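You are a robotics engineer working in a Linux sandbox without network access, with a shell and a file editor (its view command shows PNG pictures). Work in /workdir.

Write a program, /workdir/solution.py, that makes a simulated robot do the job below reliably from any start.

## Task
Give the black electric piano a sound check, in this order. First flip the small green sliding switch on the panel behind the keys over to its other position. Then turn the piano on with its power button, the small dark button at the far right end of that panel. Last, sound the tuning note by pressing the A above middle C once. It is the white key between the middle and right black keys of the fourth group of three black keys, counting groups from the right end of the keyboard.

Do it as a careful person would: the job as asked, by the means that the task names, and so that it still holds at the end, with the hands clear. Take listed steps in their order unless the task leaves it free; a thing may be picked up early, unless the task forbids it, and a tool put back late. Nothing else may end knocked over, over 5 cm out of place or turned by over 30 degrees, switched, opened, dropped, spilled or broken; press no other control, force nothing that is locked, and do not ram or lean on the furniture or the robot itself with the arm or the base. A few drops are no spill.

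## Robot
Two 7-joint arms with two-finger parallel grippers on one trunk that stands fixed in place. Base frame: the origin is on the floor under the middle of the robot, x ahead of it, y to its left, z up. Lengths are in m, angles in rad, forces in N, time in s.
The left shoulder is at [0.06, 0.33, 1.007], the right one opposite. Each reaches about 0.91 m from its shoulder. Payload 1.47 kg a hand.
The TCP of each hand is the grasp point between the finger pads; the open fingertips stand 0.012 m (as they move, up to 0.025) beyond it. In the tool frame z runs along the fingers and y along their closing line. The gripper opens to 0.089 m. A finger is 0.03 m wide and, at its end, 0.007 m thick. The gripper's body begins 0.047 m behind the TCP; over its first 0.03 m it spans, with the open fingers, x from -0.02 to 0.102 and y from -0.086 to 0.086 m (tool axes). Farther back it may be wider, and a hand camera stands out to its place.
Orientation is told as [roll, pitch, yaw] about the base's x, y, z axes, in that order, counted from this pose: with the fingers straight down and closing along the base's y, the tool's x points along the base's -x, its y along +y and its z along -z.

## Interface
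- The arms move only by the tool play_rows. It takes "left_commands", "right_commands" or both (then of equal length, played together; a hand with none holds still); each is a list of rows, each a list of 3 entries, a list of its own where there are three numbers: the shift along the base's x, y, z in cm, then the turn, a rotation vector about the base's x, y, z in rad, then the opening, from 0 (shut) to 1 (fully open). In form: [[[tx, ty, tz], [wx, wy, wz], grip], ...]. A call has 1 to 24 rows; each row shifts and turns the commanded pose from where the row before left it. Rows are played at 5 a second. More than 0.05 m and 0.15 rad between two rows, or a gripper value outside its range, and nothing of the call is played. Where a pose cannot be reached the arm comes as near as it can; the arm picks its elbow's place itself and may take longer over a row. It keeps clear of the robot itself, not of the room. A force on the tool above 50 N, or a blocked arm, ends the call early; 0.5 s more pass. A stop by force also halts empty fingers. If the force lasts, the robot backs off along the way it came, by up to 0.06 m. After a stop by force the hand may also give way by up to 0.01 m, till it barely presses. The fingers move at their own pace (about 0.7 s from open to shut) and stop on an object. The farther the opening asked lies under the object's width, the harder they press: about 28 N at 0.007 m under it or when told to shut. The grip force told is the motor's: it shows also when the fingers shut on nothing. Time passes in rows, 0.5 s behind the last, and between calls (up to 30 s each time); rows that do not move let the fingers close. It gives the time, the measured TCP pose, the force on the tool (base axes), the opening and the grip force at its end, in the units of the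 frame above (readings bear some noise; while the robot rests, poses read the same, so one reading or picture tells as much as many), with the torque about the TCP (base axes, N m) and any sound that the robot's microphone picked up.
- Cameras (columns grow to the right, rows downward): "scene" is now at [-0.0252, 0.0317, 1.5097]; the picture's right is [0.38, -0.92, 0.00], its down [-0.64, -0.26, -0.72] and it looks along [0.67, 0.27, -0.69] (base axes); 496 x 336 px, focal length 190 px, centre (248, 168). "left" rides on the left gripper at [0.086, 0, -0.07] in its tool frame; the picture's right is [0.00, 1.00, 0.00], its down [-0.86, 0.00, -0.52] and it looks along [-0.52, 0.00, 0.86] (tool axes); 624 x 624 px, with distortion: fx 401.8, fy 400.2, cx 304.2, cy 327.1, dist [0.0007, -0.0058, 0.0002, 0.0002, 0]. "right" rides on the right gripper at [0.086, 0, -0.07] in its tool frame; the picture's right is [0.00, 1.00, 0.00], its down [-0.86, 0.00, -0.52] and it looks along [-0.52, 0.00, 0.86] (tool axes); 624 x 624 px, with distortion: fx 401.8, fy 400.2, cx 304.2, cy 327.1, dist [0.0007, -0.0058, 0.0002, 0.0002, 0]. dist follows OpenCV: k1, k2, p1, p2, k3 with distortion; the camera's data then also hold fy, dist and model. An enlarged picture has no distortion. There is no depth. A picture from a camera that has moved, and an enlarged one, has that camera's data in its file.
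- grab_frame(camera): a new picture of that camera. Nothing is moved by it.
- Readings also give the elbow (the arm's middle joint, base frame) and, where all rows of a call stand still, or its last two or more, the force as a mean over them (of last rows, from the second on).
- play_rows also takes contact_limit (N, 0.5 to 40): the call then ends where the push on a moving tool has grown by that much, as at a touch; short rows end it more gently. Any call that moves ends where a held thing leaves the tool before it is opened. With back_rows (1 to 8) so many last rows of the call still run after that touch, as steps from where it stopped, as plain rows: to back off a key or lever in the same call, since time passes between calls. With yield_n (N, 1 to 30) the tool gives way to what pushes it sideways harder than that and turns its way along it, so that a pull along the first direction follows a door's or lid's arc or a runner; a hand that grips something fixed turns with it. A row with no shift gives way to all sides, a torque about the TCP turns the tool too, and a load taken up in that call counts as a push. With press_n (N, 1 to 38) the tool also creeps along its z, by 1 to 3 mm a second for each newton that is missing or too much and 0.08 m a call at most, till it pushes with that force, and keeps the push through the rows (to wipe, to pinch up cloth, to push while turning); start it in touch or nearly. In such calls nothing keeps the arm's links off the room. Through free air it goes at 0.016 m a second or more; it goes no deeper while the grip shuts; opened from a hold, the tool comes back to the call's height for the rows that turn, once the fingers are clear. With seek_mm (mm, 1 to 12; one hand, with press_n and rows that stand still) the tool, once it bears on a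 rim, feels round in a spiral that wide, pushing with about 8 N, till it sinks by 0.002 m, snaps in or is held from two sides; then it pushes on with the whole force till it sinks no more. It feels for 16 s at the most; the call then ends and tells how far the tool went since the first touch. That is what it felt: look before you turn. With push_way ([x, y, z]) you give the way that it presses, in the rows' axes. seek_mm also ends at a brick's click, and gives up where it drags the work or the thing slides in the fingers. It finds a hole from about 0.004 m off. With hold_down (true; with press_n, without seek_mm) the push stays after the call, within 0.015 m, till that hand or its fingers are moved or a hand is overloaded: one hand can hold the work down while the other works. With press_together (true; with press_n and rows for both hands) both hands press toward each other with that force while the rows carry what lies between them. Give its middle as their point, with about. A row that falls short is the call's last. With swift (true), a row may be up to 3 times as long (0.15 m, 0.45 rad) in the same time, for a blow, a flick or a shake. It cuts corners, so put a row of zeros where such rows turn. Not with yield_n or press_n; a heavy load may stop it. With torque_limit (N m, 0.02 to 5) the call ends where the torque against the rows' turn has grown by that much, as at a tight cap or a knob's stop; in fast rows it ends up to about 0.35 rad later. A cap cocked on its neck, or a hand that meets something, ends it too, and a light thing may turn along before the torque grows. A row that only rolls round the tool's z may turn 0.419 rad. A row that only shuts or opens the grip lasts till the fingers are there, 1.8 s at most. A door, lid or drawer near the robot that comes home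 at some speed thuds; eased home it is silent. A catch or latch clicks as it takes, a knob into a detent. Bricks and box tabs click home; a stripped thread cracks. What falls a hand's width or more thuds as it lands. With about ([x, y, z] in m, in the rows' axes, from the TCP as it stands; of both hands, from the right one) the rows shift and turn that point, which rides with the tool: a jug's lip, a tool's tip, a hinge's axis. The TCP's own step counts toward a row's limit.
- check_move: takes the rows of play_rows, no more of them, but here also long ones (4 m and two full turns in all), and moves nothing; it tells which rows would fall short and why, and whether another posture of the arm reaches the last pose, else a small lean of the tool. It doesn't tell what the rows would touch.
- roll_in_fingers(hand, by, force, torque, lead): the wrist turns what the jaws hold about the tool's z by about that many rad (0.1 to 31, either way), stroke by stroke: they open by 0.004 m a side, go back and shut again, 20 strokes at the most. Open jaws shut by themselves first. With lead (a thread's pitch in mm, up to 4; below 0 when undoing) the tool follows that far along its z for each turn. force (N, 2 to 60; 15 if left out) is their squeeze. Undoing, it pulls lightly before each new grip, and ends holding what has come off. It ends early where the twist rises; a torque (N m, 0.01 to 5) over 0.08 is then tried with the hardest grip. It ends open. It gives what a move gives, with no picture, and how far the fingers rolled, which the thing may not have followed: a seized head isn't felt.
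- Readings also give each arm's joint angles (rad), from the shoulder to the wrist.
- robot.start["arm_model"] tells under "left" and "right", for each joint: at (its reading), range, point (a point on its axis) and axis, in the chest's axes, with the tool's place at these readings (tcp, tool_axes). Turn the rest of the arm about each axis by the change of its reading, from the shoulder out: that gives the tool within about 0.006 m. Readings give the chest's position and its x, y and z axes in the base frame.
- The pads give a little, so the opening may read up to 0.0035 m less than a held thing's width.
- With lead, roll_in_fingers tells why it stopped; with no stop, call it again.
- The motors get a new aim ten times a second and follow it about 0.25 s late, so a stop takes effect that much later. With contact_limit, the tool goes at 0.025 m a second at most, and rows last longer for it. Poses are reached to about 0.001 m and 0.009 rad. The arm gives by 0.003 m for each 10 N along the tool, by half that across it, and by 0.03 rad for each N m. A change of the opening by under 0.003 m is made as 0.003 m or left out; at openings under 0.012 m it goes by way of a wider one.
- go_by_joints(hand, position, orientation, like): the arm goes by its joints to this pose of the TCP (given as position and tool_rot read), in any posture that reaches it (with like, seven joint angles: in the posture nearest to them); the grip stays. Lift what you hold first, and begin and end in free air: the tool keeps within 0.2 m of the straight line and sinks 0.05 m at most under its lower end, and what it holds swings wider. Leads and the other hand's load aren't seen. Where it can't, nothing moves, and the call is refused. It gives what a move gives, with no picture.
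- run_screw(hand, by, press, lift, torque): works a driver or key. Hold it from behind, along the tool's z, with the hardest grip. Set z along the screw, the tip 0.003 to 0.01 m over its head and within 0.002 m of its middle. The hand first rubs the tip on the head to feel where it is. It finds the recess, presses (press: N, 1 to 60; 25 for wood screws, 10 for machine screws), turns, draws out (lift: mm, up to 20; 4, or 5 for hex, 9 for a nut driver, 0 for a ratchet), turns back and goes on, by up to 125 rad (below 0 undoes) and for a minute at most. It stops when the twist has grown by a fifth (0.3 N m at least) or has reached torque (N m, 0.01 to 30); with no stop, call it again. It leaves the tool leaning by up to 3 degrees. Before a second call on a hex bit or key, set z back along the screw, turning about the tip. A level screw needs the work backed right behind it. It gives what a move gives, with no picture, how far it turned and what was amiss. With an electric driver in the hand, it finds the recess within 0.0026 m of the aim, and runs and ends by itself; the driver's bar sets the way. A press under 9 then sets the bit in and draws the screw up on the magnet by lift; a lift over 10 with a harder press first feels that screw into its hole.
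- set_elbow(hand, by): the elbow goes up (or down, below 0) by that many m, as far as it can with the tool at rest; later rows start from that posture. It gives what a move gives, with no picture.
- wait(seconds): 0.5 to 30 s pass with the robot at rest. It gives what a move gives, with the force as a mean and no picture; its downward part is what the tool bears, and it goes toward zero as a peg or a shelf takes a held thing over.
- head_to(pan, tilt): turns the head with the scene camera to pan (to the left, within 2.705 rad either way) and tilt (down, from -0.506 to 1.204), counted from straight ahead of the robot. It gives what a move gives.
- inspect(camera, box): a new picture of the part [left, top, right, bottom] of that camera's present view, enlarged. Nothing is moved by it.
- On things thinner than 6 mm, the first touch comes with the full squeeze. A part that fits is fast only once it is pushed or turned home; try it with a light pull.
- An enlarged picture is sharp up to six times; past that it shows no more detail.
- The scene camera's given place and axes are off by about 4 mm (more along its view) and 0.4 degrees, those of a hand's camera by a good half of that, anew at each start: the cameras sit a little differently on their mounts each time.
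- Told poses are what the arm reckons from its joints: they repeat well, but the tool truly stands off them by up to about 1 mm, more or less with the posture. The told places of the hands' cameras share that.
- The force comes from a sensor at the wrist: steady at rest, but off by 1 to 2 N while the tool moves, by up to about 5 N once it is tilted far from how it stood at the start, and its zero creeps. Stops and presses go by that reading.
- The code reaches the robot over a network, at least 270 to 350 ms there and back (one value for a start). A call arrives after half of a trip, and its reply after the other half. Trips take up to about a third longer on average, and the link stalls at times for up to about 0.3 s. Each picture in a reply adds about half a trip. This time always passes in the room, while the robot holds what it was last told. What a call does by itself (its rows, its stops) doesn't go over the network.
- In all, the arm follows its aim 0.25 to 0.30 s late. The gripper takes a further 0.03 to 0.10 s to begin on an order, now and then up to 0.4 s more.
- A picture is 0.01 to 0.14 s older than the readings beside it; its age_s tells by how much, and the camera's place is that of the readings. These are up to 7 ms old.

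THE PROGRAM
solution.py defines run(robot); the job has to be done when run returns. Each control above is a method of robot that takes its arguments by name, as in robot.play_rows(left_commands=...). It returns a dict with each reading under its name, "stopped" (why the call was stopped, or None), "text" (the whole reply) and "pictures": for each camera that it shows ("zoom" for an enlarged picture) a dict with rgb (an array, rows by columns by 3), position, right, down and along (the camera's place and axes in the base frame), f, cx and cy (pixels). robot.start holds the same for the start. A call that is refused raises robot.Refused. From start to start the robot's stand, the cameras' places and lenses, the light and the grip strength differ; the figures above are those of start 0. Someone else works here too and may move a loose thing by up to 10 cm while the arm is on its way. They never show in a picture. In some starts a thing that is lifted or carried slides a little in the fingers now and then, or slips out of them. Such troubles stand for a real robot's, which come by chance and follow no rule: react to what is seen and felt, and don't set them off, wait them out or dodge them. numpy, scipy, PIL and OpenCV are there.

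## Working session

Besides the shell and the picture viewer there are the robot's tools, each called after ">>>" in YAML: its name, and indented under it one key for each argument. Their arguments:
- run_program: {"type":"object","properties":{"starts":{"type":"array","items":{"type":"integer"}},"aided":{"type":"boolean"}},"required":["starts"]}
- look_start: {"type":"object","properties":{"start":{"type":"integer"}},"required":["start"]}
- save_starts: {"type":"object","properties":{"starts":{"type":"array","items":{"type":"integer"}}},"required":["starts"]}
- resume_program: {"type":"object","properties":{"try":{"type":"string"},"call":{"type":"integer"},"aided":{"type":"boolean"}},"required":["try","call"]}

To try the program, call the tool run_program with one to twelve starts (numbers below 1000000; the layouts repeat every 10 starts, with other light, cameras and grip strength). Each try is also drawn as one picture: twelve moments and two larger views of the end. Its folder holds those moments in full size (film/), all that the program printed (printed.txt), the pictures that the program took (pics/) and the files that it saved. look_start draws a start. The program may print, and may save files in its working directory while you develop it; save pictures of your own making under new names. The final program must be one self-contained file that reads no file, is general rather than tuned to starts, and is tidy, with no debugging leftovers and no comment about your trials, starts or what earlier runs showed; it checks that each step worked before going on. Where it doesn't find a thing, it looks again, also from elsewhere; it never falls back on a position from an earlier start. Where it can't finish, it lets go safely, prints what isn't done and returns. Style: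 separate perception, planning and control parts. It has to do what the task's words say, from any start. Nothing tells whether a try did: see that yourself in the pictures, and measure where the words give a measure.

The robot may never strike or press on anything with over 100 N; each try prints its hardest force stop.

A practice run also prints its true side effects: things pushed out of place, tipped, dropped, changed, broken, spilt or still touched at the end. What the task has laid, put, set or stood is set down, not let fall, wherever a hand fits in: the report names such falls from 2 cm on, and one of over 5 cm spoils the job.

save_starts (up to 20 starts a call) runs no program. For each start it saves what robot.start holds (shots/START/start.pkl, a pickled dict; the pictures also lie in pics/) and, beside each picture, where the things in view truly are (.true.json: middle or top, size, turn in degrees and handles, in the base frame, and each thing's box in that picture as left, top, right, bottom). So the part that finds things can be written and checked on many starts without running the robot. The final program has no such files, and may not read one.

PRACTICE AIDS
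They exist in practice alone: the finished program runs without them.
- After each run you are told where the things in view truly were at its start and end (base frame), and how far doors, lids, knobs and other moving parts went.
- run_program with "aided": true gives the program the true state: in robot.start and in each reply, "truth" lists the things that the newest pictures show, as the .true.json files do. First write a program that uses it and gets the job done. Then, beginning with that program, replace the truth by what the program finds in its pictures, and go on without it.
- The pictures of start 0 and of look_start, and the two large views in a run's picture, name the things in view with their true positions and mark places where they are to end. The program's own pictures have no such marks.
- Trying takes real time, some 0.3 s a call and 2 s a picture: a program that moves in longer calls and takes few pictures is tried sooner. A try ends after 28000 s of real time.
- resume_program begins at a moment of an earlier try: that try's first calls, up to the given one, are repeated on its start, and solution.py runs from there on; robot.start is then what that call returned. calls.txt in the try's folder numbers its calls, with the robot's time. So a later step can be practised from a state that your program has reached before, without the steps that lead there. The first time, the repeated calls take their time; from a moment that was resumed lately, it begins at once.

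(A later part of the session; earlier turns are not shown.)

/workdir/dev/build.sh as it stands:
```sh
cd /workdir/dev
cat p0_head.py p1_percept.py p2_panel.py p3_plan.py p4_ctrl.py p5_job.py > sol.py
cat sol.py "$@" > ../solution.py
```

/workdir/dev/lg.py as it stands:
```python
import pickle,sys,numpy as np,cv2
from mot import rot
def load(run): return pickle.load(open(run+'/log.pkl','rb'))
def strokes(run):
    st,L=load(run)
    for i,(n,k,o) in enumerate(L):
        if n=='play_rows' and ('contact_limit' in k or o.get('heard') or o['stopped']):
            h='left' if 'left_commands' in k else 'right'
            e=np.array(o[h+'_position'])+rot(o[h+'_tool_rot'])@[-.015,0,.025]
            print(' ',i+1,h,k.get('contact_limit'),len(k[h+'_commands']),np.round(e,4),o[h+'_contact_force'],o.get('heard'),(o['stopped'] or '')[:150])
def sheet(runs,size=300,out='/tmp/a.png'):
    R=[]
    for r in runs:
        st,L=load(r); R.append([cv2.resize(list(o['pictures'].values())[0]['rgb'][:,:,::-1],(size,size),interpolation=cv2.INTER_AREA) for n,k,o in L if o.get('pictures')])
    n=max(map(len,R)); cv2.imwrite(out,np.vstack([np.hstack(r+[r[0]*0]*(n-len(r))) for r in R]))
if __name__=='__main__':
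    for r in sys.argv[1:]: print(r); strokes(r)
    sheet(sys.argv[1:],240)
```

>>> run_program:
  starts: [150,151,152,153,154,155,156,157,158,159]

```text
start 150: the program ran to its end; ended at 81 s after 48 calls; force stops 0; side effects: none; picture: runs/015_start150/film.png
truly, at the start (base frame, m): piano mode switch middle [0.721, 0.091, 0.867], slid to 0.0 (shut 0.0, open 0.012); piano power button middle [0.711, -0.058, 0.864], slid to -0.0 (shut 0.0, open 0.002); piano a four key middle [0.601, 0.468, 0.82], turned to -0.0 degrees (shut 0.0, open 2.0); piano d six key middle [0.592, 0.233, 0.82], turned to -0.0 degrees (shut 0.0, open 2.0); piano a five key middle [0.595, 0.303, 0.82], turned to -0.0 degrees (shut 0.0, open 2.0); piano c six key middle [0.601, 0.258, 0.82], turned to -0.0 degrees (shut 0.0, open 2.0); piano b five key middle [0.602, 0.278, 0.82], turned to -0.0 degrees (shut 0.0, open 2.0); piano a seven key middle [0.582, -0.025, 0.82], turned to -0.0 degrees (shut 0.0, open 2.0); piano g five key middle [0.596, 0.327, 0.82], turned to -0.0 degrees (shut 0.0, open 2.0); piano e six key middle [0.599, 0.207, 0.82], turned to -0.0 degrees (shut 0.0, open 2.0); piano g seven key middle [0.583, -0.002, 0.82], turned to -0.0 degrees (shut 0.0, open 2.0); piano b seven key middle [0.589, -0.051, 0.82], turned to -0.0 degrees (shut 0.0, open 2.0); piano f six key middle [0.598, 0.187, 0.82], turned to -0.0 degrees (shut 0.0, open 2.0); piano g six key middle [0.589, 0.162, 0.82], turned to -0.0 degrees (shut 0.0, open 2.0); piano c eight key middle [0.593, -0.073, 0.82], turned to -0.0 degrees (shut 0.0, open 2.0); piano f five key middle [0.605, 0.352, 0.82], turned to -0.0 degrees (shut 0.0, open 2.0)
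truly, at the end (base frame, m): piano a four key middle [0.601, 0.468, 0.82], turned to -0.0 degrees (shut 0.0, open 2.0); piano g five key middle [0.596, 0.327, 0.82], turned to -0.0 degrees (shut 0.0, open 2.0); piano a five key middle [0.595, 0.303, 0.82], turned to -0.0 degrees (shut 0.0, open 2.0); piano d five key middle [0.598, 0.397, 0.82], turned to -0.0 degrees (shut 0.0, open 2.0); piano f five key middle [0.605, 0.352, 0.82], turned to -0.0 degrees (shut 0.0, open 2.0); piano e five key middle [0.605, 0.372, 0.82], turned to -0.0 degrees (shut 0.0, open 2.0); piano b five key middle [0.602, 0.278, 0.82], turned to -0.0 degrees (shut 0.0, open 2.0); piano c five key middle [0.607, 0.422, 0.82], turned to -0.0 degrees (shut 0.0, open 2.0); piano c six key middle [0.601, 0.258, 0.82], turned to -0.0 degrees (shut 0.0, open 2.0); piano d six key middle [0.592, 0.233, 0.82], turned to -0.0 degrees (shut 0.0, open 2.0); piano b four key middle [0.608, 0.442, 0.82], turned to -0.0 degrees (shut 0.0, open 2.0); piano f sharp five key middle [0.635, 0.337, 0.827], turned to -0.0 degrees (shut 0.0, open 2.0); piano g sharp five key middle [0.635, 0.313, 0.827], turned to -0.0 degrees (shut 0.0, open 2.0); piano d sharp five key middle [0.637, 0.384, 0.827], turned to -0.0 degrees (shut 0.0, open 2.0); piano a sharp five key middle [0.634, 0.29, 0.827], turned to -0.0 degrees (shut 0.0, open 2.0); piano c sharp five key middle [0.638, 0.407, 0.827], turned to -0.0 degrees (shut 0.0, open 2.0)
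truly, parts that move: piano mode switch slides from 0 (shut) to 12 (open) mm: 0 at the start, 0 to 12 on the way, 12 at the end; piano power button slides from 0 (shut) to 2 (open) mm: -0 at the start, -0 to 1.6 on the way, -0 at the end; piano a four key turns from 0 (shut) to 2 (open) degrees: -0 at the start, -0 to 1.9 on the way, -0 at the end; piano d six key turns from 0 (shut) to 2 (open) degrees: -0 at the start, -0 to -0 on the way, -0 at the end; piano a five key turns from 0 (shut) to 2 (open) degrees: -0 at the start, -0 to -0 on the way, -0 at the end; piano c six key turns from 0 (shut) to 2 (open) degrees: -0 at the start, -0 to -0 on the way, -0 at the end; piano b five key turns from 0 (shut) to 2 (open) degrees: -0 at the start, -0 to -0 on the way, -0 at the end; piano a seven key turns from 0 (shut) to 2 (open) degrees: -0 at the start, -0 to -0 on the way, -0 at the end
The sound check is done.

start 151: the program ran to its end; ended at 87 s after 46 calls; force stops 0; side effects: none; picture: runs/015_start151/film.png
truly, at the start (base frame, m): piano mode switch middle [0.792, 0.085, 0.867], slid to 0.0 (shut 0.0, open 0.012); piano power button middle [0.783, -0.065, 0.864], slid to -0.0 (shut 0.0, open 0.002); piano a four key middle [0.67, 0.46, 0.82], turned to -0.0 degrees (shut 0.0, open 2.0); piano a five key middle [0.665, 0.296, 0.82], turned to -0.0 degrees (shut 0.0, open 2.0); piano g five key middle [0.665, 0.32, 0.82], turned to -0.0 degrees (shut 0.0, open 2.0); piano d six key middle [0.662, 0.226, 0.82], turned to -0.0 degrees (shut 0.0, open 2.0); piano b five key middle [0.672, 0.271, 0.82], turned to -0.0 degrees (shut 0.0, open 2.0); piano c six key middle [0.671, 0.251, 0.82], turned to -0.0 degrees (shut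 0.0, open 2.0); piano f five key middle [0.674, 0.345, 0.82], turned to -0.0 degrees (shut 0.0, open 2.0); piano a seven key middle [0.653, -0.033, 0.82], turned to -0.0 degrees (shut 0.0, open 2.0); piano g seven key middle [0.654, -0.009, 0.82], turned to -0.0 degrees (shut 0.0, open 2.0); piano d five key middle [0.668, 0.39, 0.82], turned to -0.0 degrees (shut 0.0, open 2.0); piano e five key middle [0.675, 0.364, 0.82], turned to -0.0 degrees (shut 0.0, open 2.0)
truly, at the end (base frame, m): piano a four key middle [0.67, 0.46, 0.82], turned to -0.0 degrees (shut 0.0, open 2.0)
truly, parts that move: piano mode switch slides from 0 (shut) to 12 (open) mm: 0 at the start, 0 to 12 on the way, 12 at the end; piano power button slides from 0 (shut) to 2 (open) mm: -0 at the start, -0 to 0.9 on the way, -0 at the end; piano a four key turns from 0 (shut) to 2 (open) degrees: -0 at the start, -0 to 2 on the way, -0 at the end; piano a five key turns from 0 (shut) to 2 (open) degrees: -0 at the start, -0 to -0 on the way, -0 at the end; piano g five key turns from 0 (shut) to 2 (open) degrees: -0 at the start, -0 to -0 on the way, -0 at the end; piano d six key turns from 0 (shut) to 2 (open) degrees: -0 at the start, -0 to -0 on the way, -0 at the end; piano b five key turns from 0 (shut) to 2 (open) degrees: -0 at the start, -0 to -0 on the way, -0 at the end; piano c six key turns from 0 (shut) to 2 (open) degrees: -0 at the start, -0 to -0 on the way, -0 at the end
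The sound check is done.

start 152: the program ran to its end; ended at 79 s after 45 calls; force stops 0; side effects: none; picture: runs/015_start152/film.png
truly, at the start (base frame, m): piano mode switch middle [0.679, 0.147, 0.867], slid to 0.0 (shut 0.0, open 0.012); piano power button middle [0.674, -0.003, 0.864], slid to -0.0 (shut 0.0, open 0.002); piano a four key middle [0.548, 0.519, 0.82], turned to -0.0 degrees (shut 0.0, open 2.0); piano a seven key middle [0.544, 0.026, 0.82], turned to -0.0 degrees (shut 0.0, open 2.0); piano g seven key middle [0.544, 0.049, 0.82], turned to -0.0 degrees (shut 0.0, open 2.0); piano b seven key middle [0.552, 0.0, 0.82], turned to -0.0 degrees (shut 0.0, open 2.0); piano c eight key middle [0.557, -0.021, 0.82], turned to -0.0 degrees (shut 0.0, open 2.0); piano f seven key middle [0.552, 0.074, 0.82], turned to -0.0 degrees (shut 0.0, open 2.0); piano a sharp seven key middle [0.583, 0.014, 0.827], turned to -0.0 degrees (shut 0.0, open 2.0); piano g sharp seven key middle [0.583, 0.037, 0.827], turned to -0.0 degrees (shut 0.0, open 2.0); piano e seven key middle [0.552, 0.094, 0.82], turned to -0.0 degrees (shut 0.0, open 2.0); piano f sharp seven key middle [0.584, 0.061, 0.827], turned to -0.0 degrees (shut 0.0, open 2.0); piano d seven key middle [0.545, 0.12, 0.82], turned to -0.0 degrees (shut 0.0, open 2.0); piano d sharp seven key middle [0.584, 0.108, 0.827], turned to -0.0 degrees (shut 0.0, open 2.0); piano c seven key middle [0.553, 0.145, 0.82], turned to -0.0 degrees (shut 0.0, open 2.0); piano c sharp seven key middle [0.584, 0.131, 0.827], turned to -0.0 degrees (shut 0.0, open 2.0)
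truly, at the end (base frame, m): piano a four key middle [0.548, 0.519, 0.82], turned to -0.0 degrees (shut 0.0, open 2.0); piano a five key middle [0.546, 0.355, 0.82], turned to -0.0 degrees (shut 0.0, open 2.0); piano g five key middle [0.547, 0.378, 0.82], turned to -0.0 degrees (shut 0.0, open 2.0); piano b five key middle [0.554, 0.329, 0.82], turned to -0.0 degrees (shut 0.0, open 2.0); piano d six key middle [0.546, 0.284, 0.82], turned to -0.0 degrees (shut 0.0, open 2.0); piano c six key middle [0.554, 0.309, 0.82], turned to -0.0 degrees (shut 0.0, open 2.0); piano f five key middle [0.555, 0.403, 0.82], turned to -0.0 degrees (shut 0.0, open 2.0); piano e five key middle [0.555, 0.423, 0.82], turned to -0.0 degrees (shut 0.0, open 2.0); piano a sharp five key middle [0.586, 0.343, 0.827], turned to -0.0 degrees (shut 0.0, open 2.0); piano d five key middle [0.547, 0.449, 0.82], turned to -0.0 degrees (shut 0.0, open 2.0); piano g sharp five key middle [0.586, 0.366, 0.827], turned to -0.0 degrees (shut 0.0, open 2.0); piano e six key middle [0.554, 0.259, 0.82], turned to -0.0 degrees (shut 0.0, open 2.0); piano f sharp five key middle [0.586, 0.39, 0.827], turned to -0.0 degrees (shut 0.0, open 2.0); piano c sharp six key middle [0.585, 0.296, 0.827], turned to -0.0 degrees (shut 0.0, open 2.0); piano f six key middle [0.554, 0.239, 0.82], turned to -0.0 degrees (shut 0.0, open 2.0); piano d sharp six key middle [0.585, 0.272, 0.827], turned to -0.0 degrees (shut 0.0, open 2.0)
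truly, parts that move: piano mode switch slides from 0 (shut) to 12 (open) mm: 0 at the start, 0 to 12 on the way, 12 at the end; piano power button slides from 0 (shut) to 2 (open) mm: -0 at the start, -0 to 1.6 on the way, -0 at the end; piano a four key turns from 0 (shut) to 2 (open) degrees: -0 at the start, -0 to 1.7 on the way, -0 at the end; piano a seven key turns from 0 (shut) to 2 (open) degrees: -0 at the start, -0 to -0 on the way, -0 at the end; piano g seven key turns from 0 (shut) to 2 (open) degrees: -0 at the start, -0 to -0 on the way, -0 at the end; piano b seven key turns from 0 (shut) to 2 (open) degrees: -0 at the start, -0 to -0 on the way, -0 at the end; piano c eight key turns from 0 (shut) to 2 (open) degrees: -0 at the start, -0 to -0 on the way, -0 at the end; piano f seven key turns from 0 (shut) to 2 (open) degrees: -0 at the start, -0 to -0 on the way, -0 at the end
The sound check is done.

start 153: the program ran to its end; ended at 84 s after 47 calls; force stops 0; side effects: none; picture: runs/015_start153/film.png
truly, at the start (base frame, m): piano mode switch middle [0.718, 0.091, 0.867], slid to 0.0 (shut 0.0, open 0.012); piano power button middle [0.706, -0.059, 0.864], slid to -0.0 (shut 0.0, open 0.002); piano a four key middle [0.604, 0.469, 0.82], turned to -0.0 degrees (shut 0.0, open 2.0); piano a seven key middle [0.577, -0.024, 0.82], turned to -0.0 degrees (shut 0.0, open 2.0); piano g seven key middle [0.578, -0.001, 0.82], turned to -0.0 degrees (shut 0.0, open 2.0); piano b seven key middle [0.583, -0.05, 0.82], turned to -0.0 degrees (shut 0.0, open 2.0); piano c eight key middle [0.587, -0.072, 0.82], turned to -0.0 degrees (shut 0.0, open 2.0); piano f seven key middle [0.588, 0.024, 0.82], turned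 to -0.0 degrees (shut 0.0, open 2.0); piano a sharp seven key middle [0.616, -0.038, 0.827], turned to -0.0 degrees (shut 0.0, open 2.0); piano e seven key middle [0.589, 0.044, 0.82], turned to -0.0 degrees (shut 0.0, open 2.0); piano g sharp seven key middle [0.617, -0.014, 0.827], turned to -0.0 degrees (shut 0.0, open 2.0); piano d seven key middle [0.582, 0.07, 0.82], turned to -0.0 degrees (shut 0.0, open 2.0); piano f sharp seven key middle [0.618, 0.009, 0.827], turned to -0.0 degrees (shut 0.0, open 2.0); piano d sharp seven key middle [0.621, 0.056, 0.827], turned to -0.0 degrees (shut 0.0, open 2.0)
truly, at the end (base frame, m): piano a four key middle [0.604, 0.469, 0.82], turned to -0.0 degrees (shut 0.0, open 2.0); piano g five key middle [0.596, 0.328, 0.82], turned to -0.0 degrees (shut 0.0, open 2.0); piano a five key middle [0.595, 0.305, 0.82], turned to -0.0 degrees (shut 0.0, open 2.0); piano d five key middle [0.6, 0.398, 0.82], turned to -0.0 degrees (shut 0.0, open 2.0); piano f five key middle [0.606, 0.353, 0.82], turned to -0.0 degrees (shut 0.0, open 2.0); piano e five key middle [0.607, 0.373, 0.82], turned to -0.0 degrees (shut 0.0, open 2.0); piano b five key middle [0.602, 0.279, 0.82], turned to -0.0 degrees (shut 0.0, open 2.0); piano c six key middle [0.6, 0.259, 0.82], turned to -0.0 degrees (shut 0.0, open 2.0); piano d six key middle [0.591, 0.234, 0.82], turned to -0.0 degrees (shut 0.0, open 2.0); piano c five key middle [0.609, 0.423, 0.82], turned to -0.0 degrees (shut 0.0, open 2.0); piano f sharp five key middle [0.636, 0.338, 0.827], turned to -0.0 degrees (shut 0.0, open 2.0); piano g sharp five key middle [0.635, 0.314, 0.827], turned to -0.0 degrees (shut 0.0, open 2.0); piano b four key middle [0.611, 0.443, 0.82], turned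 to -0.0 degrees (shut 0.0, open 2.0); piano a sharp five key middle [0.634, 0.291, 0.827], turned to -0.0 degrees (shut 0.0, open 2.0); piano d sharp five key middle [0.639, 0.384, 0.827], turned to -0.0 degrees (shut 0.0, open 2.0); piano c sharp five key middle [0.64, 0.408, 0.827], turned to -0.0 degrees (shut 0.0, open 2.0)
truly, parts that move: piano mode switch slides from 0 (shut) to 12 (open) mm: 0 at the start, 0 to 12 on the way, 12 at the end; piano power button slides from 0 (shut) to 2 (open) mm: -0 at the start, -0 to 1.7 on the way, -0 at the end; piano a four key turns from 0 (shut) to 2 (open) degrees: -0 at the start, -0 to 1.7 on the way, -0 at the end; piano a seven key turns from 0 (shut) to 2 (open) degrees: -0 at the start, -0 to -0 on the way, -0 at the end; piano g seven key turns from 0 (shut) to 2 (open) degrees: -0 at the start, -0 to -0 on the way, -0 at the end; piano b seven key turns from 0 (shut) to 2 (open) degrees: -0 at the start, -0 to -0 on the way, -0 at the end; piano c eight key turns from 0 (shut) to 2 (open) degrees: -0 at the start, -0 to -0 on the way, -0 at the end; piano f seven key turns from 0 (shut) to 2 (open) degrees: -0 at the start, -0 to -0 on the way, -0 at the end
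The sound check is done.

start 154: the program ran to its end; ended at 84 s after 45 calls; force stops 0; side effects: none; picture: runs/015_start154/film.png
truly, at the start (base frame, m): piano mode switch middle [0.794, 0.027, 0.867], slid to 0.0 (shut 0.0, open 0.012); piano power button middle [0.778, -0.123, 0.864], slid to -0.0 (shut 0.0, open 0.002); piano a four key middle [0.689, 0.407, 0.82], turned to -0.0 degrees (shut 0.0, open 2.0); piano a five key middle [0.676, 0.243, 0.82], turned to -0.0 degrees (shut 0.0, open 2.0); piano d six key middle [0.671, 0.173, 0.82], turned to -0.0 degrees (shut 0.0, open 2.0); piano g five key middle [0.678, 0.267, 0.82], turned to -0.0 degrees (shut 0.0, open 2.0); piano b five key middle [0.682, 0.218, 0.82], turned to -0.0 degrees (shut 0.0, open 2.0); piano c six key middle [0.681, 0.198, 0.82], turned to -0.0 degrees (shut 0.0, open 2.0); piano e six key middle [0.677, 0.147, 0.82], turned to -0.0 degrees (shut 0.0, open 2.0); piano f five key middle [0.688, 0.291, 0.82], turned to -0.0 degrees (shut 0.0, open 2.0); piano f six key middle [0.675, 0.127, 0.82], turned to -0.0 degrees (shut 0.0, open 2.0); piano g six key middle [0.665, 0.103, 0.82], turned to -0.0 degrees (shut 0.0, open 2.0); piano e five key middle [0.69, 0.311, 0.82], turned to -0.0 degrees (shut 0.0, open 2.0); piano d five key middle [0.684, 0.337, 0.82], turned to -0.0 degrees (shut 0.0, open 2.0); piano a six key middle [0.663, 0.079, 0.82], turned to -0.0 degrees (shut 0.0, open 2.0); piano a sharp five key middle [0.715, 0.229, 0.827], turned to -0.0 degrees (shut 0.0, open 2.0)
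truly, at the end (base frame, m): piano a four key middle [0.689, 0.407, 0.82], turned to -0.0 degrees (shut 0.0, open 2.0)
truly, parts that move: piano mode switch slides from 0 (shut) to 12 (open) mm: 0 at the start, 0 to 12 on the way, 12 at the end; piano power button slides from 0 (shut) to 2 (open) mm: -0 at the start, -0 to 1.4 on the way, -0 at the end; piano a four key turns from 0 (shut) to 2 (open) degrees: -0 at the start, -0 to 1.9 on the way, -0 at the end; piano a five key turns from 0 (shut) to 2 (open) degrees: -0 at the start, -0 to -0 on the way, -0 at the end; piano d six key turns from 0 (shut) to 2 (open) degrees: -0 at the start, -0 to -0 on the way, -0 at the end; piano g five key turns from 0 (shut) to 2 (open) degrees: -0 at the start, -0 to -0 on the way, -0 at the end; piano b five key turns from 0 (shut) to 2 (open) degrees: -0 at the start, -0 to -0 on the way, -0 at the end; piano c six key turns from 0 (shut) to 2 (open) degrees: -0 at the start, -0 to -0 on the way, -0 at the end
The sound check is done.

start 155: the program ran to its end; ended at 76 s after 45 calls; force stops 0; side effects: none; picture: runs/015_start155/film.png
truly, at the start (base frame, m): piano mode switch middle [0.726, 0.084, 0.867], slid to 0.0 (shut 0.0, open 0.012); piano power button middle [0.718, -0.066, 0.864], slid to -0.0 (shut 0.0, open 0.002); piano a four key middle [0.601, 0.458, 0.82], turned to -0.0 degrees (shut 0.0, open 2.0); piano a five key middle [0.596, 0.294, 0.82], turned to -0.0 degrees (shut 0.0, open 2.0); piano g five key middle [0.597, 0.317, 0.82], turned to -0.0 degrees (shut 0.0, open 2.0); piano d six key middle [0.595, 0.223, 0.82], turned to -0.0 degrees (shut 0.0, open 2.0); piano b five key middle [0.604, 0.268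, 0.82], turned to -0.0 degrees (shut 0.0, open 2.0); piano c six key middle [0.603, 0.248, 0.82], turned to -0.0 degrees (shut 0.0, open 2.0); piano f five key middle [0.606, 0.342, 0.82], turned to -0.0 degrees (shut 0.0, open 2.0); piano e five key middle [0.606, 0.362, 0.82], turned to -0.0 degrees (shut 0.0, open 2.0); piano d five key middle [0.599, 0.388, 0.82], turned to -0.0 degrees (shut 0.0, open 2.0); piano e six key middle [0.602, 0.198, 0.82], turned to -0.0 degrees (shut 0.0, open 2.0); piano f six key middle [0.602, 0.178, 0.82], turned to -0.0 degrees (shut 0.0, open 2.0); piano a sharp five key middle [0.636, 0.281, 0.827], turned to -0.0 degrees (shut 0.0, open 2.0); piano g sharp five key middle [0.636, 0.305, 0.827], turned to -0.0 degrees (shut 0.0, open 2.0); piano g six key middle [0.593, 0.153, 0.82], turned to -0.0 degrees (shut 0.0, open 2.0)
truly, at the end (base frame, m): piano a four key middle [0.601, 0.458, 0.82], turned to -0.0 degrees (shut 0.0, open 2.0); piano g five key middle [0.597, 0.317, 0.82], turned to -0.0 degrees (shut 0.0, open 2.0); piano d five key middle [0.599, 0.388, 0.82], turned to -0.0 degrees (shut 0.0, open 2.0); piano a five key middle [0.596, 0.294, 0.82], turned to -0.0 degrees (shut 0.0, open 2.0); piano f five key middle [0.606, 0.342, 0.82], turned to -0.0 degrees (shut 0.0, open 2.0); piano e five key middle [0.606, 0.362, 0.82], turned to -0.0 degrees (shut 0.0, open 2.0); piano c five key middle [0.608, 0.413, 0.82], turned to -0.0 degrees (shut 0.0, open 2.0); piano b five key middle [0.604, 0.268, 0.82], turned to -0.0 degrees (shut 0.0, open 2.0); piano b four key middle [0.608, 0.433, 0.82], turned to -0.0 degrees (shut 0.0, open 2.0); piano c six key middle [0.603, 0.248, 0.82], turned to -0.0 degrees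 (shut 0.0, open 2.0); piano f sharp five key middle [0.637, 0.328, 0.827], turned to -0.0 degrees (shut 0.0, open 2.0); piano d six key middle [0.595, 0.223, 0.82], turned to -0.0 degrees (shut 0.0, open 2.0); piano d sharp five key middle [0.638, 0.375, 0.827], turned to -0.0 degrees (shut 0.0, open 2.0); piano g sharp five key middle [0.636, 0.305, 0.827], turned to -0.0 degrees (shut 0.0, open 2.0); piano c sharp five key middle [0.639, 0.399, 0.827], turned to -0.0 degrees (shut 0.0, open 2.0); piano a sharp five key middle [0.636, 0.281, 0.827], turned to -0.0 degrees (shut 0.0, open 2.0)
truly, parts that move: piano mode switch slides from 0 (shut) to 12 (open) mm: 0 at the start, 0 to 12 on the way, 12 at the end; piano power button slides from 0 (shut) to 2 (open) mm: -0 at the start, -0 to 1.6 on the way, -0 at the end; piano a four key turns from 0 (shut) to 2 (open) degrees: -0 at the start, -0 to 1.9 on the way, -0 at the end; piano a five key turns from 0 (shut) to 2 (open) degrees: -0 at the start, -0 to -0 on the way, -0 at the end; piano g five key turns from 0 (shut) to 2 (open) degrees: -0 at the start, -0 to -0 on the way, -0 at the end; piano d six key turns from 0 (shut) to 2 (open) degrees: -0 at the start, -0 to -0 on the way, -0 at the end; piano b five key turns from 0 (shut) to 2 (open) degrees: -0 at the start, -0 to -0 on the way, -0 at the end; piano c six key turns from 0 (shut) to 2 (open) degrees: -0 at the start, -0 to -0 on the way, -0 at the end
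The sound check is done.

start 156: the program ran to its end; ended at 64 s after 43 calls; force stops 0; side effects: none; picture: runs/015_start156/film.png
truly, at the start (base frame, m): piano mode switch middle [0.684, 0.161, 0.867], slid to 0.0 (shut 0.0, open 0.012); piano power button middle [0.691, 0.011, 0.864], slid to -0.0 (shut 0.0, open 0.002); piano a four key middle [0.522, 0.522, 0.82], turned to -0.0 degrees (shut 0.0, open 2.0); piano d six key middle [0.54, 0.287, 0.82], turned to -0.0 degrees (shut 0.0, open 2.0); piano a five key middle [0.535, 0.358, 0.82], turned to -0.0 degrees (shut 0.0, open 2.0); piano c six key middle [0.546, 0.313, 0.82], turned to -0.0 degrees (shut 0.0, open 2.0); piano b five key middle [0.544, 0.333, 0.82], turned to -0.0 degrees (shut 0.0, open 2.0); piano g five key middle [0.533, 0.381, 0.82], turned to -0.0 degrees (shut 0.0, open 2.0); piano e six key middle [0.55, 0.263, 0.82], turned to -0.0 degrees (shut 0.0, open 2.0); piano f six key middle [0.551, 0.243, 0.82], turned to -0.0 degrees (shut 0.0, open 2.0); piano g six key middle [0.545, 0.217, 0.82], turned to -0.0 degrees (shut 0.0, open 2.0); piano f five key middle [0.539, 0.407, 0.82], turned to -0.0 degrees (shut 0.0, open 2.0); piano c sharp six key middle [0.578, 0.302, 0.827], turned to -0.0 degrees (shut 0.0, open 2.0); piano a sharp five key middle [0.575, 0.349, 0.827], turned to -0.0 degrees (shut 0.0, open 2.0); piano d sharp six key middle [0.58, 0.278, 0.827], turned to -0.0 degrees (shut 0.0, open 2.0); piano g sharp five key middle [0.573, 0.372, 0.827], turned to -0.0 degrees (shut 0.0, open 2.0)
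truly, at the end (base frame, m): piano a four key middle [0.522, 0.522, 0.82], turned to -0.0 degrees (shut 0.0, open 2.0); piano a five key middle [0.535, 0.358, 0.82], turned to -0.0 degrees (shut 0.0, open 2.0); piano g five key middle [0.533, 0.381, 0.82], turned to -0.0 degrees (shut 0.0, open 2.0); piano b five key middle [0.544, 0.333, 0.82], turned to -0.0 degrees (shut 0.0, open 2.0); piano f five key middle [0.539, 0.407, 0.82], turned to -0.0 degrees (shut 0.0, open 2.0); piano c six key middle [0.546, 0.313, 0.82], turned to -0.0 degrees (shut 0.0, open 2.0); piano d six key middle [0.54, 0.287, 0.82], turned to -0.0 degrees (shut 0.0, open 2.0); piano e five key middle [0.538, 0.427, 0.82], turned to -0.0 degrees (shut 0.0, open 2.0); piano d five key middle [0.528, 0.451, 0.82], turned to -0.0 degrees (shut 0.0, open 2.0); piano g sharp five key middle [0.573, 0.372, 0.827], turned to -0.0 degrees (shut 0.0, open 2.0); piano a sharp five key middle [0.575, 0.349, 0.827], turned to -0.0 degrees (shut 0.0, open 2.0); piano f sharp five key middle [0.571, 0.396, 0.827], turned to -0.0 degrees (shut 0.0, open 2.0); piano e six key middle [0.55, 0.263, 0.82], turned to -0.0 degrees (shut 0.0, open 2.0); piano c sharp six key middle [0.578, 0.302, 0.827], turned to -0.0 degrees (shut 0.0, open 2.0); piano d sharp five key middle [0.568, 0.442, 0.827], turned to -0.0 degrees (shut 0.0, open 2.0); piano c five key middle [0.534, 0.477, 0.82], turned to -0.0 degrees (shut 0.0, open 2.0)
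truly, parts that move: piano mode switch slides from 0 (shut) to 12 (open) mm: 0 at the start, 0 to 12 on the way, 12 at the end; piano power button slides from 0 (shut) to 2 (open) mm: -0 at the start, -0 to 1.6 on the way, -0 at the end; piano a four key turns from 0 (shut) to 2 (open) degrees: -0 at the start, -0 to 1.8 on the way, -0 at the end; piano d six key turns from 0 (shut) to 2 (open) degrees: -0 at the start, -0 to -0 on the way, -0 at the end; piano a five key turns from 0 (shut) to 2 (open) degrees: -0 at the start, -0 to -0 on the way, -0 at the end; piano c six key turns from 0 (shut) to 2 (open) degrees: -0 at the start, -0 to -0 on the way, -0 at the end; piano b five key turns from 0 (shut) to 2 (open) degrees: -0 at the start, -0 to -0 on the way, -0 at the end; piano g five key turns from 0 (shut) to 2 (open) degrees: -0 at the start, -0 to -0 on the way, -0 at the end
The sound check is done.

start 157: the program ran to its end; ended at 66 s after 42 calls; force stops 0; side effects: none; picture: runs/015_start157/film.png
truly, at the start (base frame, m): piano mode switch middle [0.774, 0.208, 0.867], slid to 0.0 (shut 0.0, open 0.012); piano power button middle [0.788, 0.059, 0.864], slid to -0.0 (shut 0.0, open 0.002); piano a four key middle [0.597, 0.561, 0.82], turned to -0.0 degrees (shut 0.0, open 2.0)
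truly, at the end (base frame, m): piano a four key middle [0.597, 0.561, 0.82], turned to -0.0 degrees (shut 0.0, open 2.0); piano a five key middle [0.616, 0.398, 0.82], turned to -0.0 degrees (shut 0.0, open 2.0); piano g five key middle [0.613, 0.421, 0.82], turned to -0.0 degrees (shut 0.0, open 2.0); piano d six key middle [0.625, 0.328, 0.82], turned to -0.0 degrees (shut 0.0, open 2.0); piano b five key middle [0.627, 0.373, 0.82], turned to -0.0 degrees (shut 0.0, open 2.0); piano c six key middle [0.63, 0.354, 0.82], turned to -0.0 degrees (shut 0.0, open 2.0); piano f five key middle [0.619, 0.447, 0.82], turned to -0.0 degrees (shut 0.0, open 2.0); piano e six key middle [0.636, 0.303, 0.82], turned to -0.0 degrees (shut 0.0, open 2.0); piano e five key middle [0.616, 0.467, 0.82], turned to -0.0 degrees (shut 0.0, open 2.0); piano d five key middle [0.605, 0.491, 0.82], turned to -0.0 degrees (shut 0.0, open 2.0); piano f six key middle [0.638, 0.284, 0.82], turned to -0.0 degrees (shut 0.0, open 2.0); piano g six key middle [0.633, 0.258, 0.82], turned to -0.0 degrees (shut 0.0, open 2.0); piano a sharp five key middle [0.657, 0.391, 0.827], turned to -0.0 degrees (shut 0.0, open 2.0); piano g sharp five key middle [0.654, 0.414, 0.827], turned to -0.0 degrees (shut 0.0, open 2.0); piano c sharp six key middle [0.663, 0.344, 0.827], turned to -0.0 degrees (shut 0.0, open 2.0); piano f sharp five key middle [0.651, 0.437, 0.827], turned to -0.0 degrees (shut 0.0, open 2.0)
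truly, parts that move: piano mode switch slides from 0 (shut) to 12 (open) mm: 0 at the start, 0 to 12 on the way, 12 at the end; piano power button slides from 0 (shut) to 2 (open) mm: -0 at the start, -0 to 0.9 on the way, -0 at the end; piano a four key turns from 0 (shut) to 2 (open) degrees: -0 at the start, -0 to 1.7 on the way, -0 at the end; piano a five key turns from 0 (shut) to 2 (open) degrees: -0 at the start, -0 to -0 on the way, -0 at the end; piano g five key turns from 0 (shut) to 2 (open) degrees: -0 at the start, -0 to -0 on the way, -0 at the end; piano d six key turns from 0 (shut) to 2 (open) degrees: -0 at the start, -0 to -0 on the way, -0 at the end; piano b five key turns from 0 (shut) to 2 (open) degrees: -0 at the start, -0 to -0 on the way, -0 at the end; piano c six key turns from 0 (shut) to 2 (open) degrees: -0 at the start, -0 to -0 on the way, -0 at the end
The sound check is done.

start 158: the program ran to its end; ended at 72 s after 41 calls; force stops 0; side effects: none; picture: runs/015_start158/film.png
truly, at the start (base frame, m): piano power button middle [0.72, 0.094, 0.864], slid to -0.0 (shut 0.0, open 0.002); piano a four key middle [0.55, 0.604, 0.82], turned to -0.0 degrees (shut 0.0, open 2.0); piano g five key middle [0.561, 0.463, 0.82], turned to -0.0 degrees (shut 0.0, open 2.0); piano d five key middle [0.556, 0.534, 0.82], turned to -0.0 degrees (shut 0.0, open 2.0); piano a five key middle [0.563, 0.44, 0.82], turned to -0.0 degrees (shut 0.0, open 2.0); piano f five key middle [0.567, 0.489, 0.82], turned to -0.0 degrees (shut 0.0, open 2.0); piano e five key middle [0.566, 0.509, 0.82], turned to -0.0 degrees (shut 0.0, open 2.0); piano c five key middle [0.562, 0.559, 0.82], turned to -0.0 degrees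 (shut 0.0, open 2.0); piano b five key middle [0.573, 0.415, 0.82], turned to -0.0 degrees (shut 0.0, open 2.0); piano b four key middle [0.56, 0.579, 0.82], turned to -0.0 degrees (shut 0.0, open 2.0); piano f sharp five key middle [0.6, 0.478, 0.827], turned to -0.0 degrees (shut 0.0, open 2.0); piano c six key middle [0.574, 0.395, 0.82], turned to -0.0 degrees (shut 0.0, open 2.0); piano d sharp five key middle [0.596, 0.525, 0.827], turned to -0.0 degrees (shut 0.0, open 2.0); piano g sharp five key middle [0.601, 0.455, 0.827], turned to -0.0 degrees (shut 0.0, open 2.0); piano c sharp five key middle [0.594, 0.548, 0.827], turned to -0.0 degrees (shut 0.0, open 2.0); piano d six key middle [0.568, 0.37, 0.82], turned to -0.0 degrees (shut 0.0, open 2.0)
truly, at the end (base frame, m): piano a four key middle [0.55, 0.604, 0.82], turned to -0.0 degrees (shut 0.0, open 2.0); piano d six key middle [0.568, 0.37, 0.82], turned to -0.0 degrees (shut 0.0, open 2.0); piano e six key middle [0.578, 0.345, 0.82], turned to -0.0 degrees (shut 0.0, open 2.0); piano c six key middle [0.574, 0.395, 0.82], turned to -0.0 degrees (shut 0.0, open 2.0); piano g six key middle [0.573, 0.299, 0.82], turned to -0.0 degrees (shut 0.0, open 2.0); piano f six key middle [0.579, 0.325, 0.82], turned to -0.0 degrees (shut 0.0, open 2.0); piano b five key middle [0.573, 0.415, 0.82], turned to -0.0 degrees (shut 0.0, open 2.0); piano a five key middle [0.563, 0.44, 0.82], turned to -0.0 degrees (shut 0.0, open 2.0); piano a six key middle [0.575, 0.276, 0.82], turned to -0.0 degrees (shut 0.0, open 2.0); piano g five key middle [0.561, 0.463, 0.82], turned to -0.0 degrees (shut 0.0, open 2.0); piano d sharp six key middle [0.608, 0.361, 0.827], turned to -0.0 degrees (shut 0.0, open 2.0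); piano c sharp six key middle [0.607, 0.384, 0.827], turned to -0.0 degrees (shut 0.0, open 2.0); piano f sharp six key middle [0.612, 0.314, 0.827], turned to -0.0 degrees (shut 0.0, open 2.0); piano a sharp five key middle [0.603, 0.431, 0.827], turned to -0.0 degrees (shut 0.0, open 2.0); piano b six key middle [0.585, 0.251, 0.82], turned to -0.0 degrees (shut 0.0, open 2.0); piano g sharp six key middle [0.614, 0.291, 0.827], turned to -0.0 degrees (shut 0.0, open 2.0)
truly, parts that move: piano power button slides from 0 (shut) to 2 (open) mm: -0 at the start, -0 to 0.9 on the way, -0 at the end; piano a four key turns from 0 (shut) to 2 (open) degrees: -0 at the start, -0 to 1.7 on the way, -0 at the end; piano g five key turns from 0 (shut) to 2 (open) degrees: -0 at the start, -0 to -0 on the way, -0 at the end; piano d five key turns from 0 (shut) to 2 (open) degrees: -0 at the start, -0 to -0 on the way, -0 at the end; piano a five key turns from 0 (shut) to 2 (open) degrees: -0 at the start, -0 to -0 on the way, -0 at the end; piano f five key turns from 0 (shut) to 2 (open) degrees: -0 at the start, -0 to -0 on the way, -0 at the end; piano e five key turns from 0 (shut) to 2 (open) degrees: -0 at the start, -0 to -0 on the way, -0 at the end; piano c five key turns from 0 (shut) to 2 (open) degrees: -0 at the start, -0 to -0 on the way, -0 at the end
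The sound check is done.

start 159: the program ran to its end; ended at 79 s after 47 calls; force stops 0; side effects: none; picture: runs/015_start159/film.png
truly, at the start (base frame, m): piano mode switch middle [0.711, 0.064, 0.867], slid to 0.0 (shut 0.0, open 0.012); piano power button middle [0.696, -0.086, 0.864], slid to -0.0 (shut 0.0, open 0.002); piano a four key middle [0.605, 0.444, 0.82], turned to -0.0 degrees (shut 0.0, open 2.0); piano a seven key middle [0.568, -0.048, 0.82], turned to -0.0 degrees (shut 0.0, open 2.0); piano b seven key middle [0.574, -0.074, 0.82], turned to -0.0 degrees (shut 0.0, open 2.0); piano c eight key middle [0.578, -0.096, 0.82], turned to -0.0 degrees (shut 0.0, open 2.0); piano g seven key middle [0.57, -0.025, 0.82], turned to -0.0 degrees (shut 0.0, open 2.0); piano a sharp seven key middle [0.607, -0.063, 0.827], turned to -0.0 degrees (shut 0.0, open 2.0); piano f seven key middle [0.58, 0.0, 0.82], turned to -0.0 degrees (shut 0.0, open 2.0); piano g sharp seven key middle [0.608, -0.04, 0.827], turned to -0.0 degrees (shut 0.0, open 2.0); piano a five key middle [0.593, 0.28, 0.82], turned to -0.0 degrees (shut 0.0, open 2.0); piano g five key middle [0.594, 0.303, 0.82], turned to -0.0 degrees (shut 0.0, open 2.0); piano e seven key middle [0.581, 0.02, 0.82], turned to -0.0 degrees (shut 0.0, open 2.0); piano f sharp seven key middle [0.61, -0.016, 0.827], turned to -0.0 degrees (shut 0.0, open 2.0); piano b five key middle [0.599, 0.254, 0.82], turned to -0.0 degrees (shut 0.0, open 2.0); piano d seven key middle [0.575, 0.045, 0.82], turned to -0.0 degrees (shut 0.0, open 2.0)
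truly, at the end (base frame, m): piano a four key middle [0.605, 0.444, 0.82], turned to -0.0 degrees (shut 0.0, open 2.0); piano g five key middle [0.594, 0.303, 0.82], turned to -0.0 degrees (shut 0.0, open 2.0); piano d five key middle [0.6, 0.374, 0.82], turned to -0.0 degrees (shut 0.0, open 2.0); piano a five key middle [0.593, 0.28, 0.82], turned to -0.0 degrees (shut 0.0, open 2.0); piano f five key middle [0.604, 0.328, 0.82], turned to -0.0 degrees (shut 0.0, open 2.0); piano e five key middle [0.606, 0.348, 0.82], turned to -0.0 degrees (shut 0.0, open 2.0); piano c five key middle [0.609, 0.398, 0.82], turned to -0.0 degrees (shut 0.0, open 2.0); piano b five key middle [0.599, 0.254, 0.82], turned to -0.0 degrees (shut 0.0, open 2.0); piano b four key middle [0.611, 0.418, 0.82], turned to -0.0 degrees (shut 0.0, open 2.0); piano c six key middle [0.597, 0.234, 0.82], turned to -0.0 degrees (shut 0.0, open 2.0); piano f sharp five key middle [0.635, 0.312, 0.827], turned to -0.0 degrees (shut 0.0, open 2.0); piano d sharp five key middle [0.638, 0.359, 0.827], turned to -0.0 degrees (shut 0.0, open 2.0); piano d six key middle [0.587, 0.209, 0.82], turned to -0.0 degrees (shut 0.0, open 2.0); piano g sharp five key middle [0.633, 0.289, 0.827], turned to -0.0 degrees (shut 0.0, open 2.0); piano c sharp five key middle [0.64, 0.382, 0.827], turned to -0.0 degrees (shut 0.0, open 2.0); piano a sharp five key middle [0.631, 0.265, 0.827], turned to -0.0 degrees (shut 0.0, open 2.0)
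truly, parts that move: piano mode switch slides from 0 (shut) to 12 (open) mm: 0 at the start, 0 to 12 on the way, 12 at the end; piano power button slides from 0 (shut) to 2 (open) mm: -0 at the start, -0 to 1 on the way, -0 at the end; piano a four key turns from 0 (shut) to 2 (open) degrees: -0 at the start, -0 to 1.6 on the way, -0 at the end; piano a seven key turns from 0 (shut) to 2 (open) degrees: -0 at the start, -0 to -0 on the way, -0 at the end; piano b seven key turns from 0 (shut) to 2 (open) degrees: -0 at the start, -0 to -0 on the way, -0 at the end; piano c eight key turns from 0 (shut) to 2 (open) degrees: -0 at the start, -0 to -0 on the way, -0 at the end; piano g seven key turns from 0 (shut) to 2 (open) degrees: -0 at the start, -0 to -0 on the way, -0 at the end; piano a sharp seven key turns from 0 (shut) to 2 (open) degrees: -0 at the start, -0 to -0 on the way, -0 at the end
The sound check is done.
```

```bash
cd /workdir/dev; python ev.py ../runs/015*; sh build.sh; cmp sol.py ../solution.py && echo "clean build"; grep -nE 'open\(|pickle|truth|log\.pkl|experiment' ../solution.py; wc -l ../solution.py; tail -22 ../solution.py
```

```text
150 sppppkhh sw4[-25.1, 2.8, -0.1]  | sw10[-5.9, 2.7, 2.9] click | btnR10[1.4, -4.0, -2.8] click | key10[3.6, -0.2, -10.1] click
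151 sppppkh sw4[-26.3, -1.5, -0.2]  | sw10[-5.9, -2.3, 2.8] click | btnR10[0.6, -0.6, -1.6] click | key10[3.6, -0.3, -10.5] click
152 sppppkh sw4[-26.3, -0.3, -0.1]  | sw10[-7.2, 0.1, 2.0] click | btnR10[-1.0, 2.5, -2.0] click | key10[4.9, 1.4, -8.6] click
153 sppppkhh sw4[-26.2, -2.4, -0.3]  | sw10[-6.9, -3.4, 2.1] click | btnR10[-2.5, -2.4, -2.4] click | key10[4.7, -0.4, -9.2] click
154 sppppkh sw4[-25.9, 0.6, -0.6]  | sw10[-6.4, -0.9, 2.3] click | btnR10[0.4, -2.9, -2.4] click | key10[5.8, 0.6, -10.1] click
155 sppppkh sw4[-26.6, -0.1, -0.2]  | sw10[-6.1, 0.5, 2.1] click | btnR10[0.1, -2.7, -2.8] click | key10[2.8, -0.7, -9.8] click
156 sppppkhh sw4[-25.4, -0.7, -0.8]  | sw10[-6.6, -1.3, 1.6] click | btnL10[1.9, -1.8, -2.7] click | key10[1.8, -0.4, -10.2] click
157 sppppkh sw4[-30.4, -1.8, -0.5]  | sw10[-5.8, -2.1, 2.4] click | btnL10[-4.4, -3.8, -1.3] click | key10[-2.5, -2.0, -9.5] click
158 sppppkh sw4[-28.8, -2.5, -0.6]  | sw10[-6.5, -2.4, 2.1] click | btnL10[-3.4, -2.8, -1.8] click | key10[0.1, -1.0, -9.5] click
159 sppppkhh sw4[-27.4, -1.6, 0.0]  | sw10[-6.2, -2.3, 1.9] click | btnR10[-2.1, -3.8, -1.5] click | key10[2.6, -0.8, -8.9] click
clean build
785 ../solution.py
        self.press_key()


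def run(robot):
    arms = Arms(robot)
    check = SoundCheck(arms)
    to_do = {"flip the green switch": check.flip_switch,
             "turn the piano on": check.power_on,
             "sound the A above middle C": check.sound_tuning_note}
    try:
        arms.get_ready()
        for name, step in list(to_do.items()):
            step()
            del to_do[name]
    except (Trouble, robot.Refused) as trouble:
        print(f"Not done: {', '.join(to_do)} ({trouble}).")
    try:
        arms.withdraw()
    except (Trouble, robot.Refused) as trouble:
        print(f"The {arms.hand} hand is not back at rest ({trouble}).")
    if not to_do:
        print("The sound check is done.")
```

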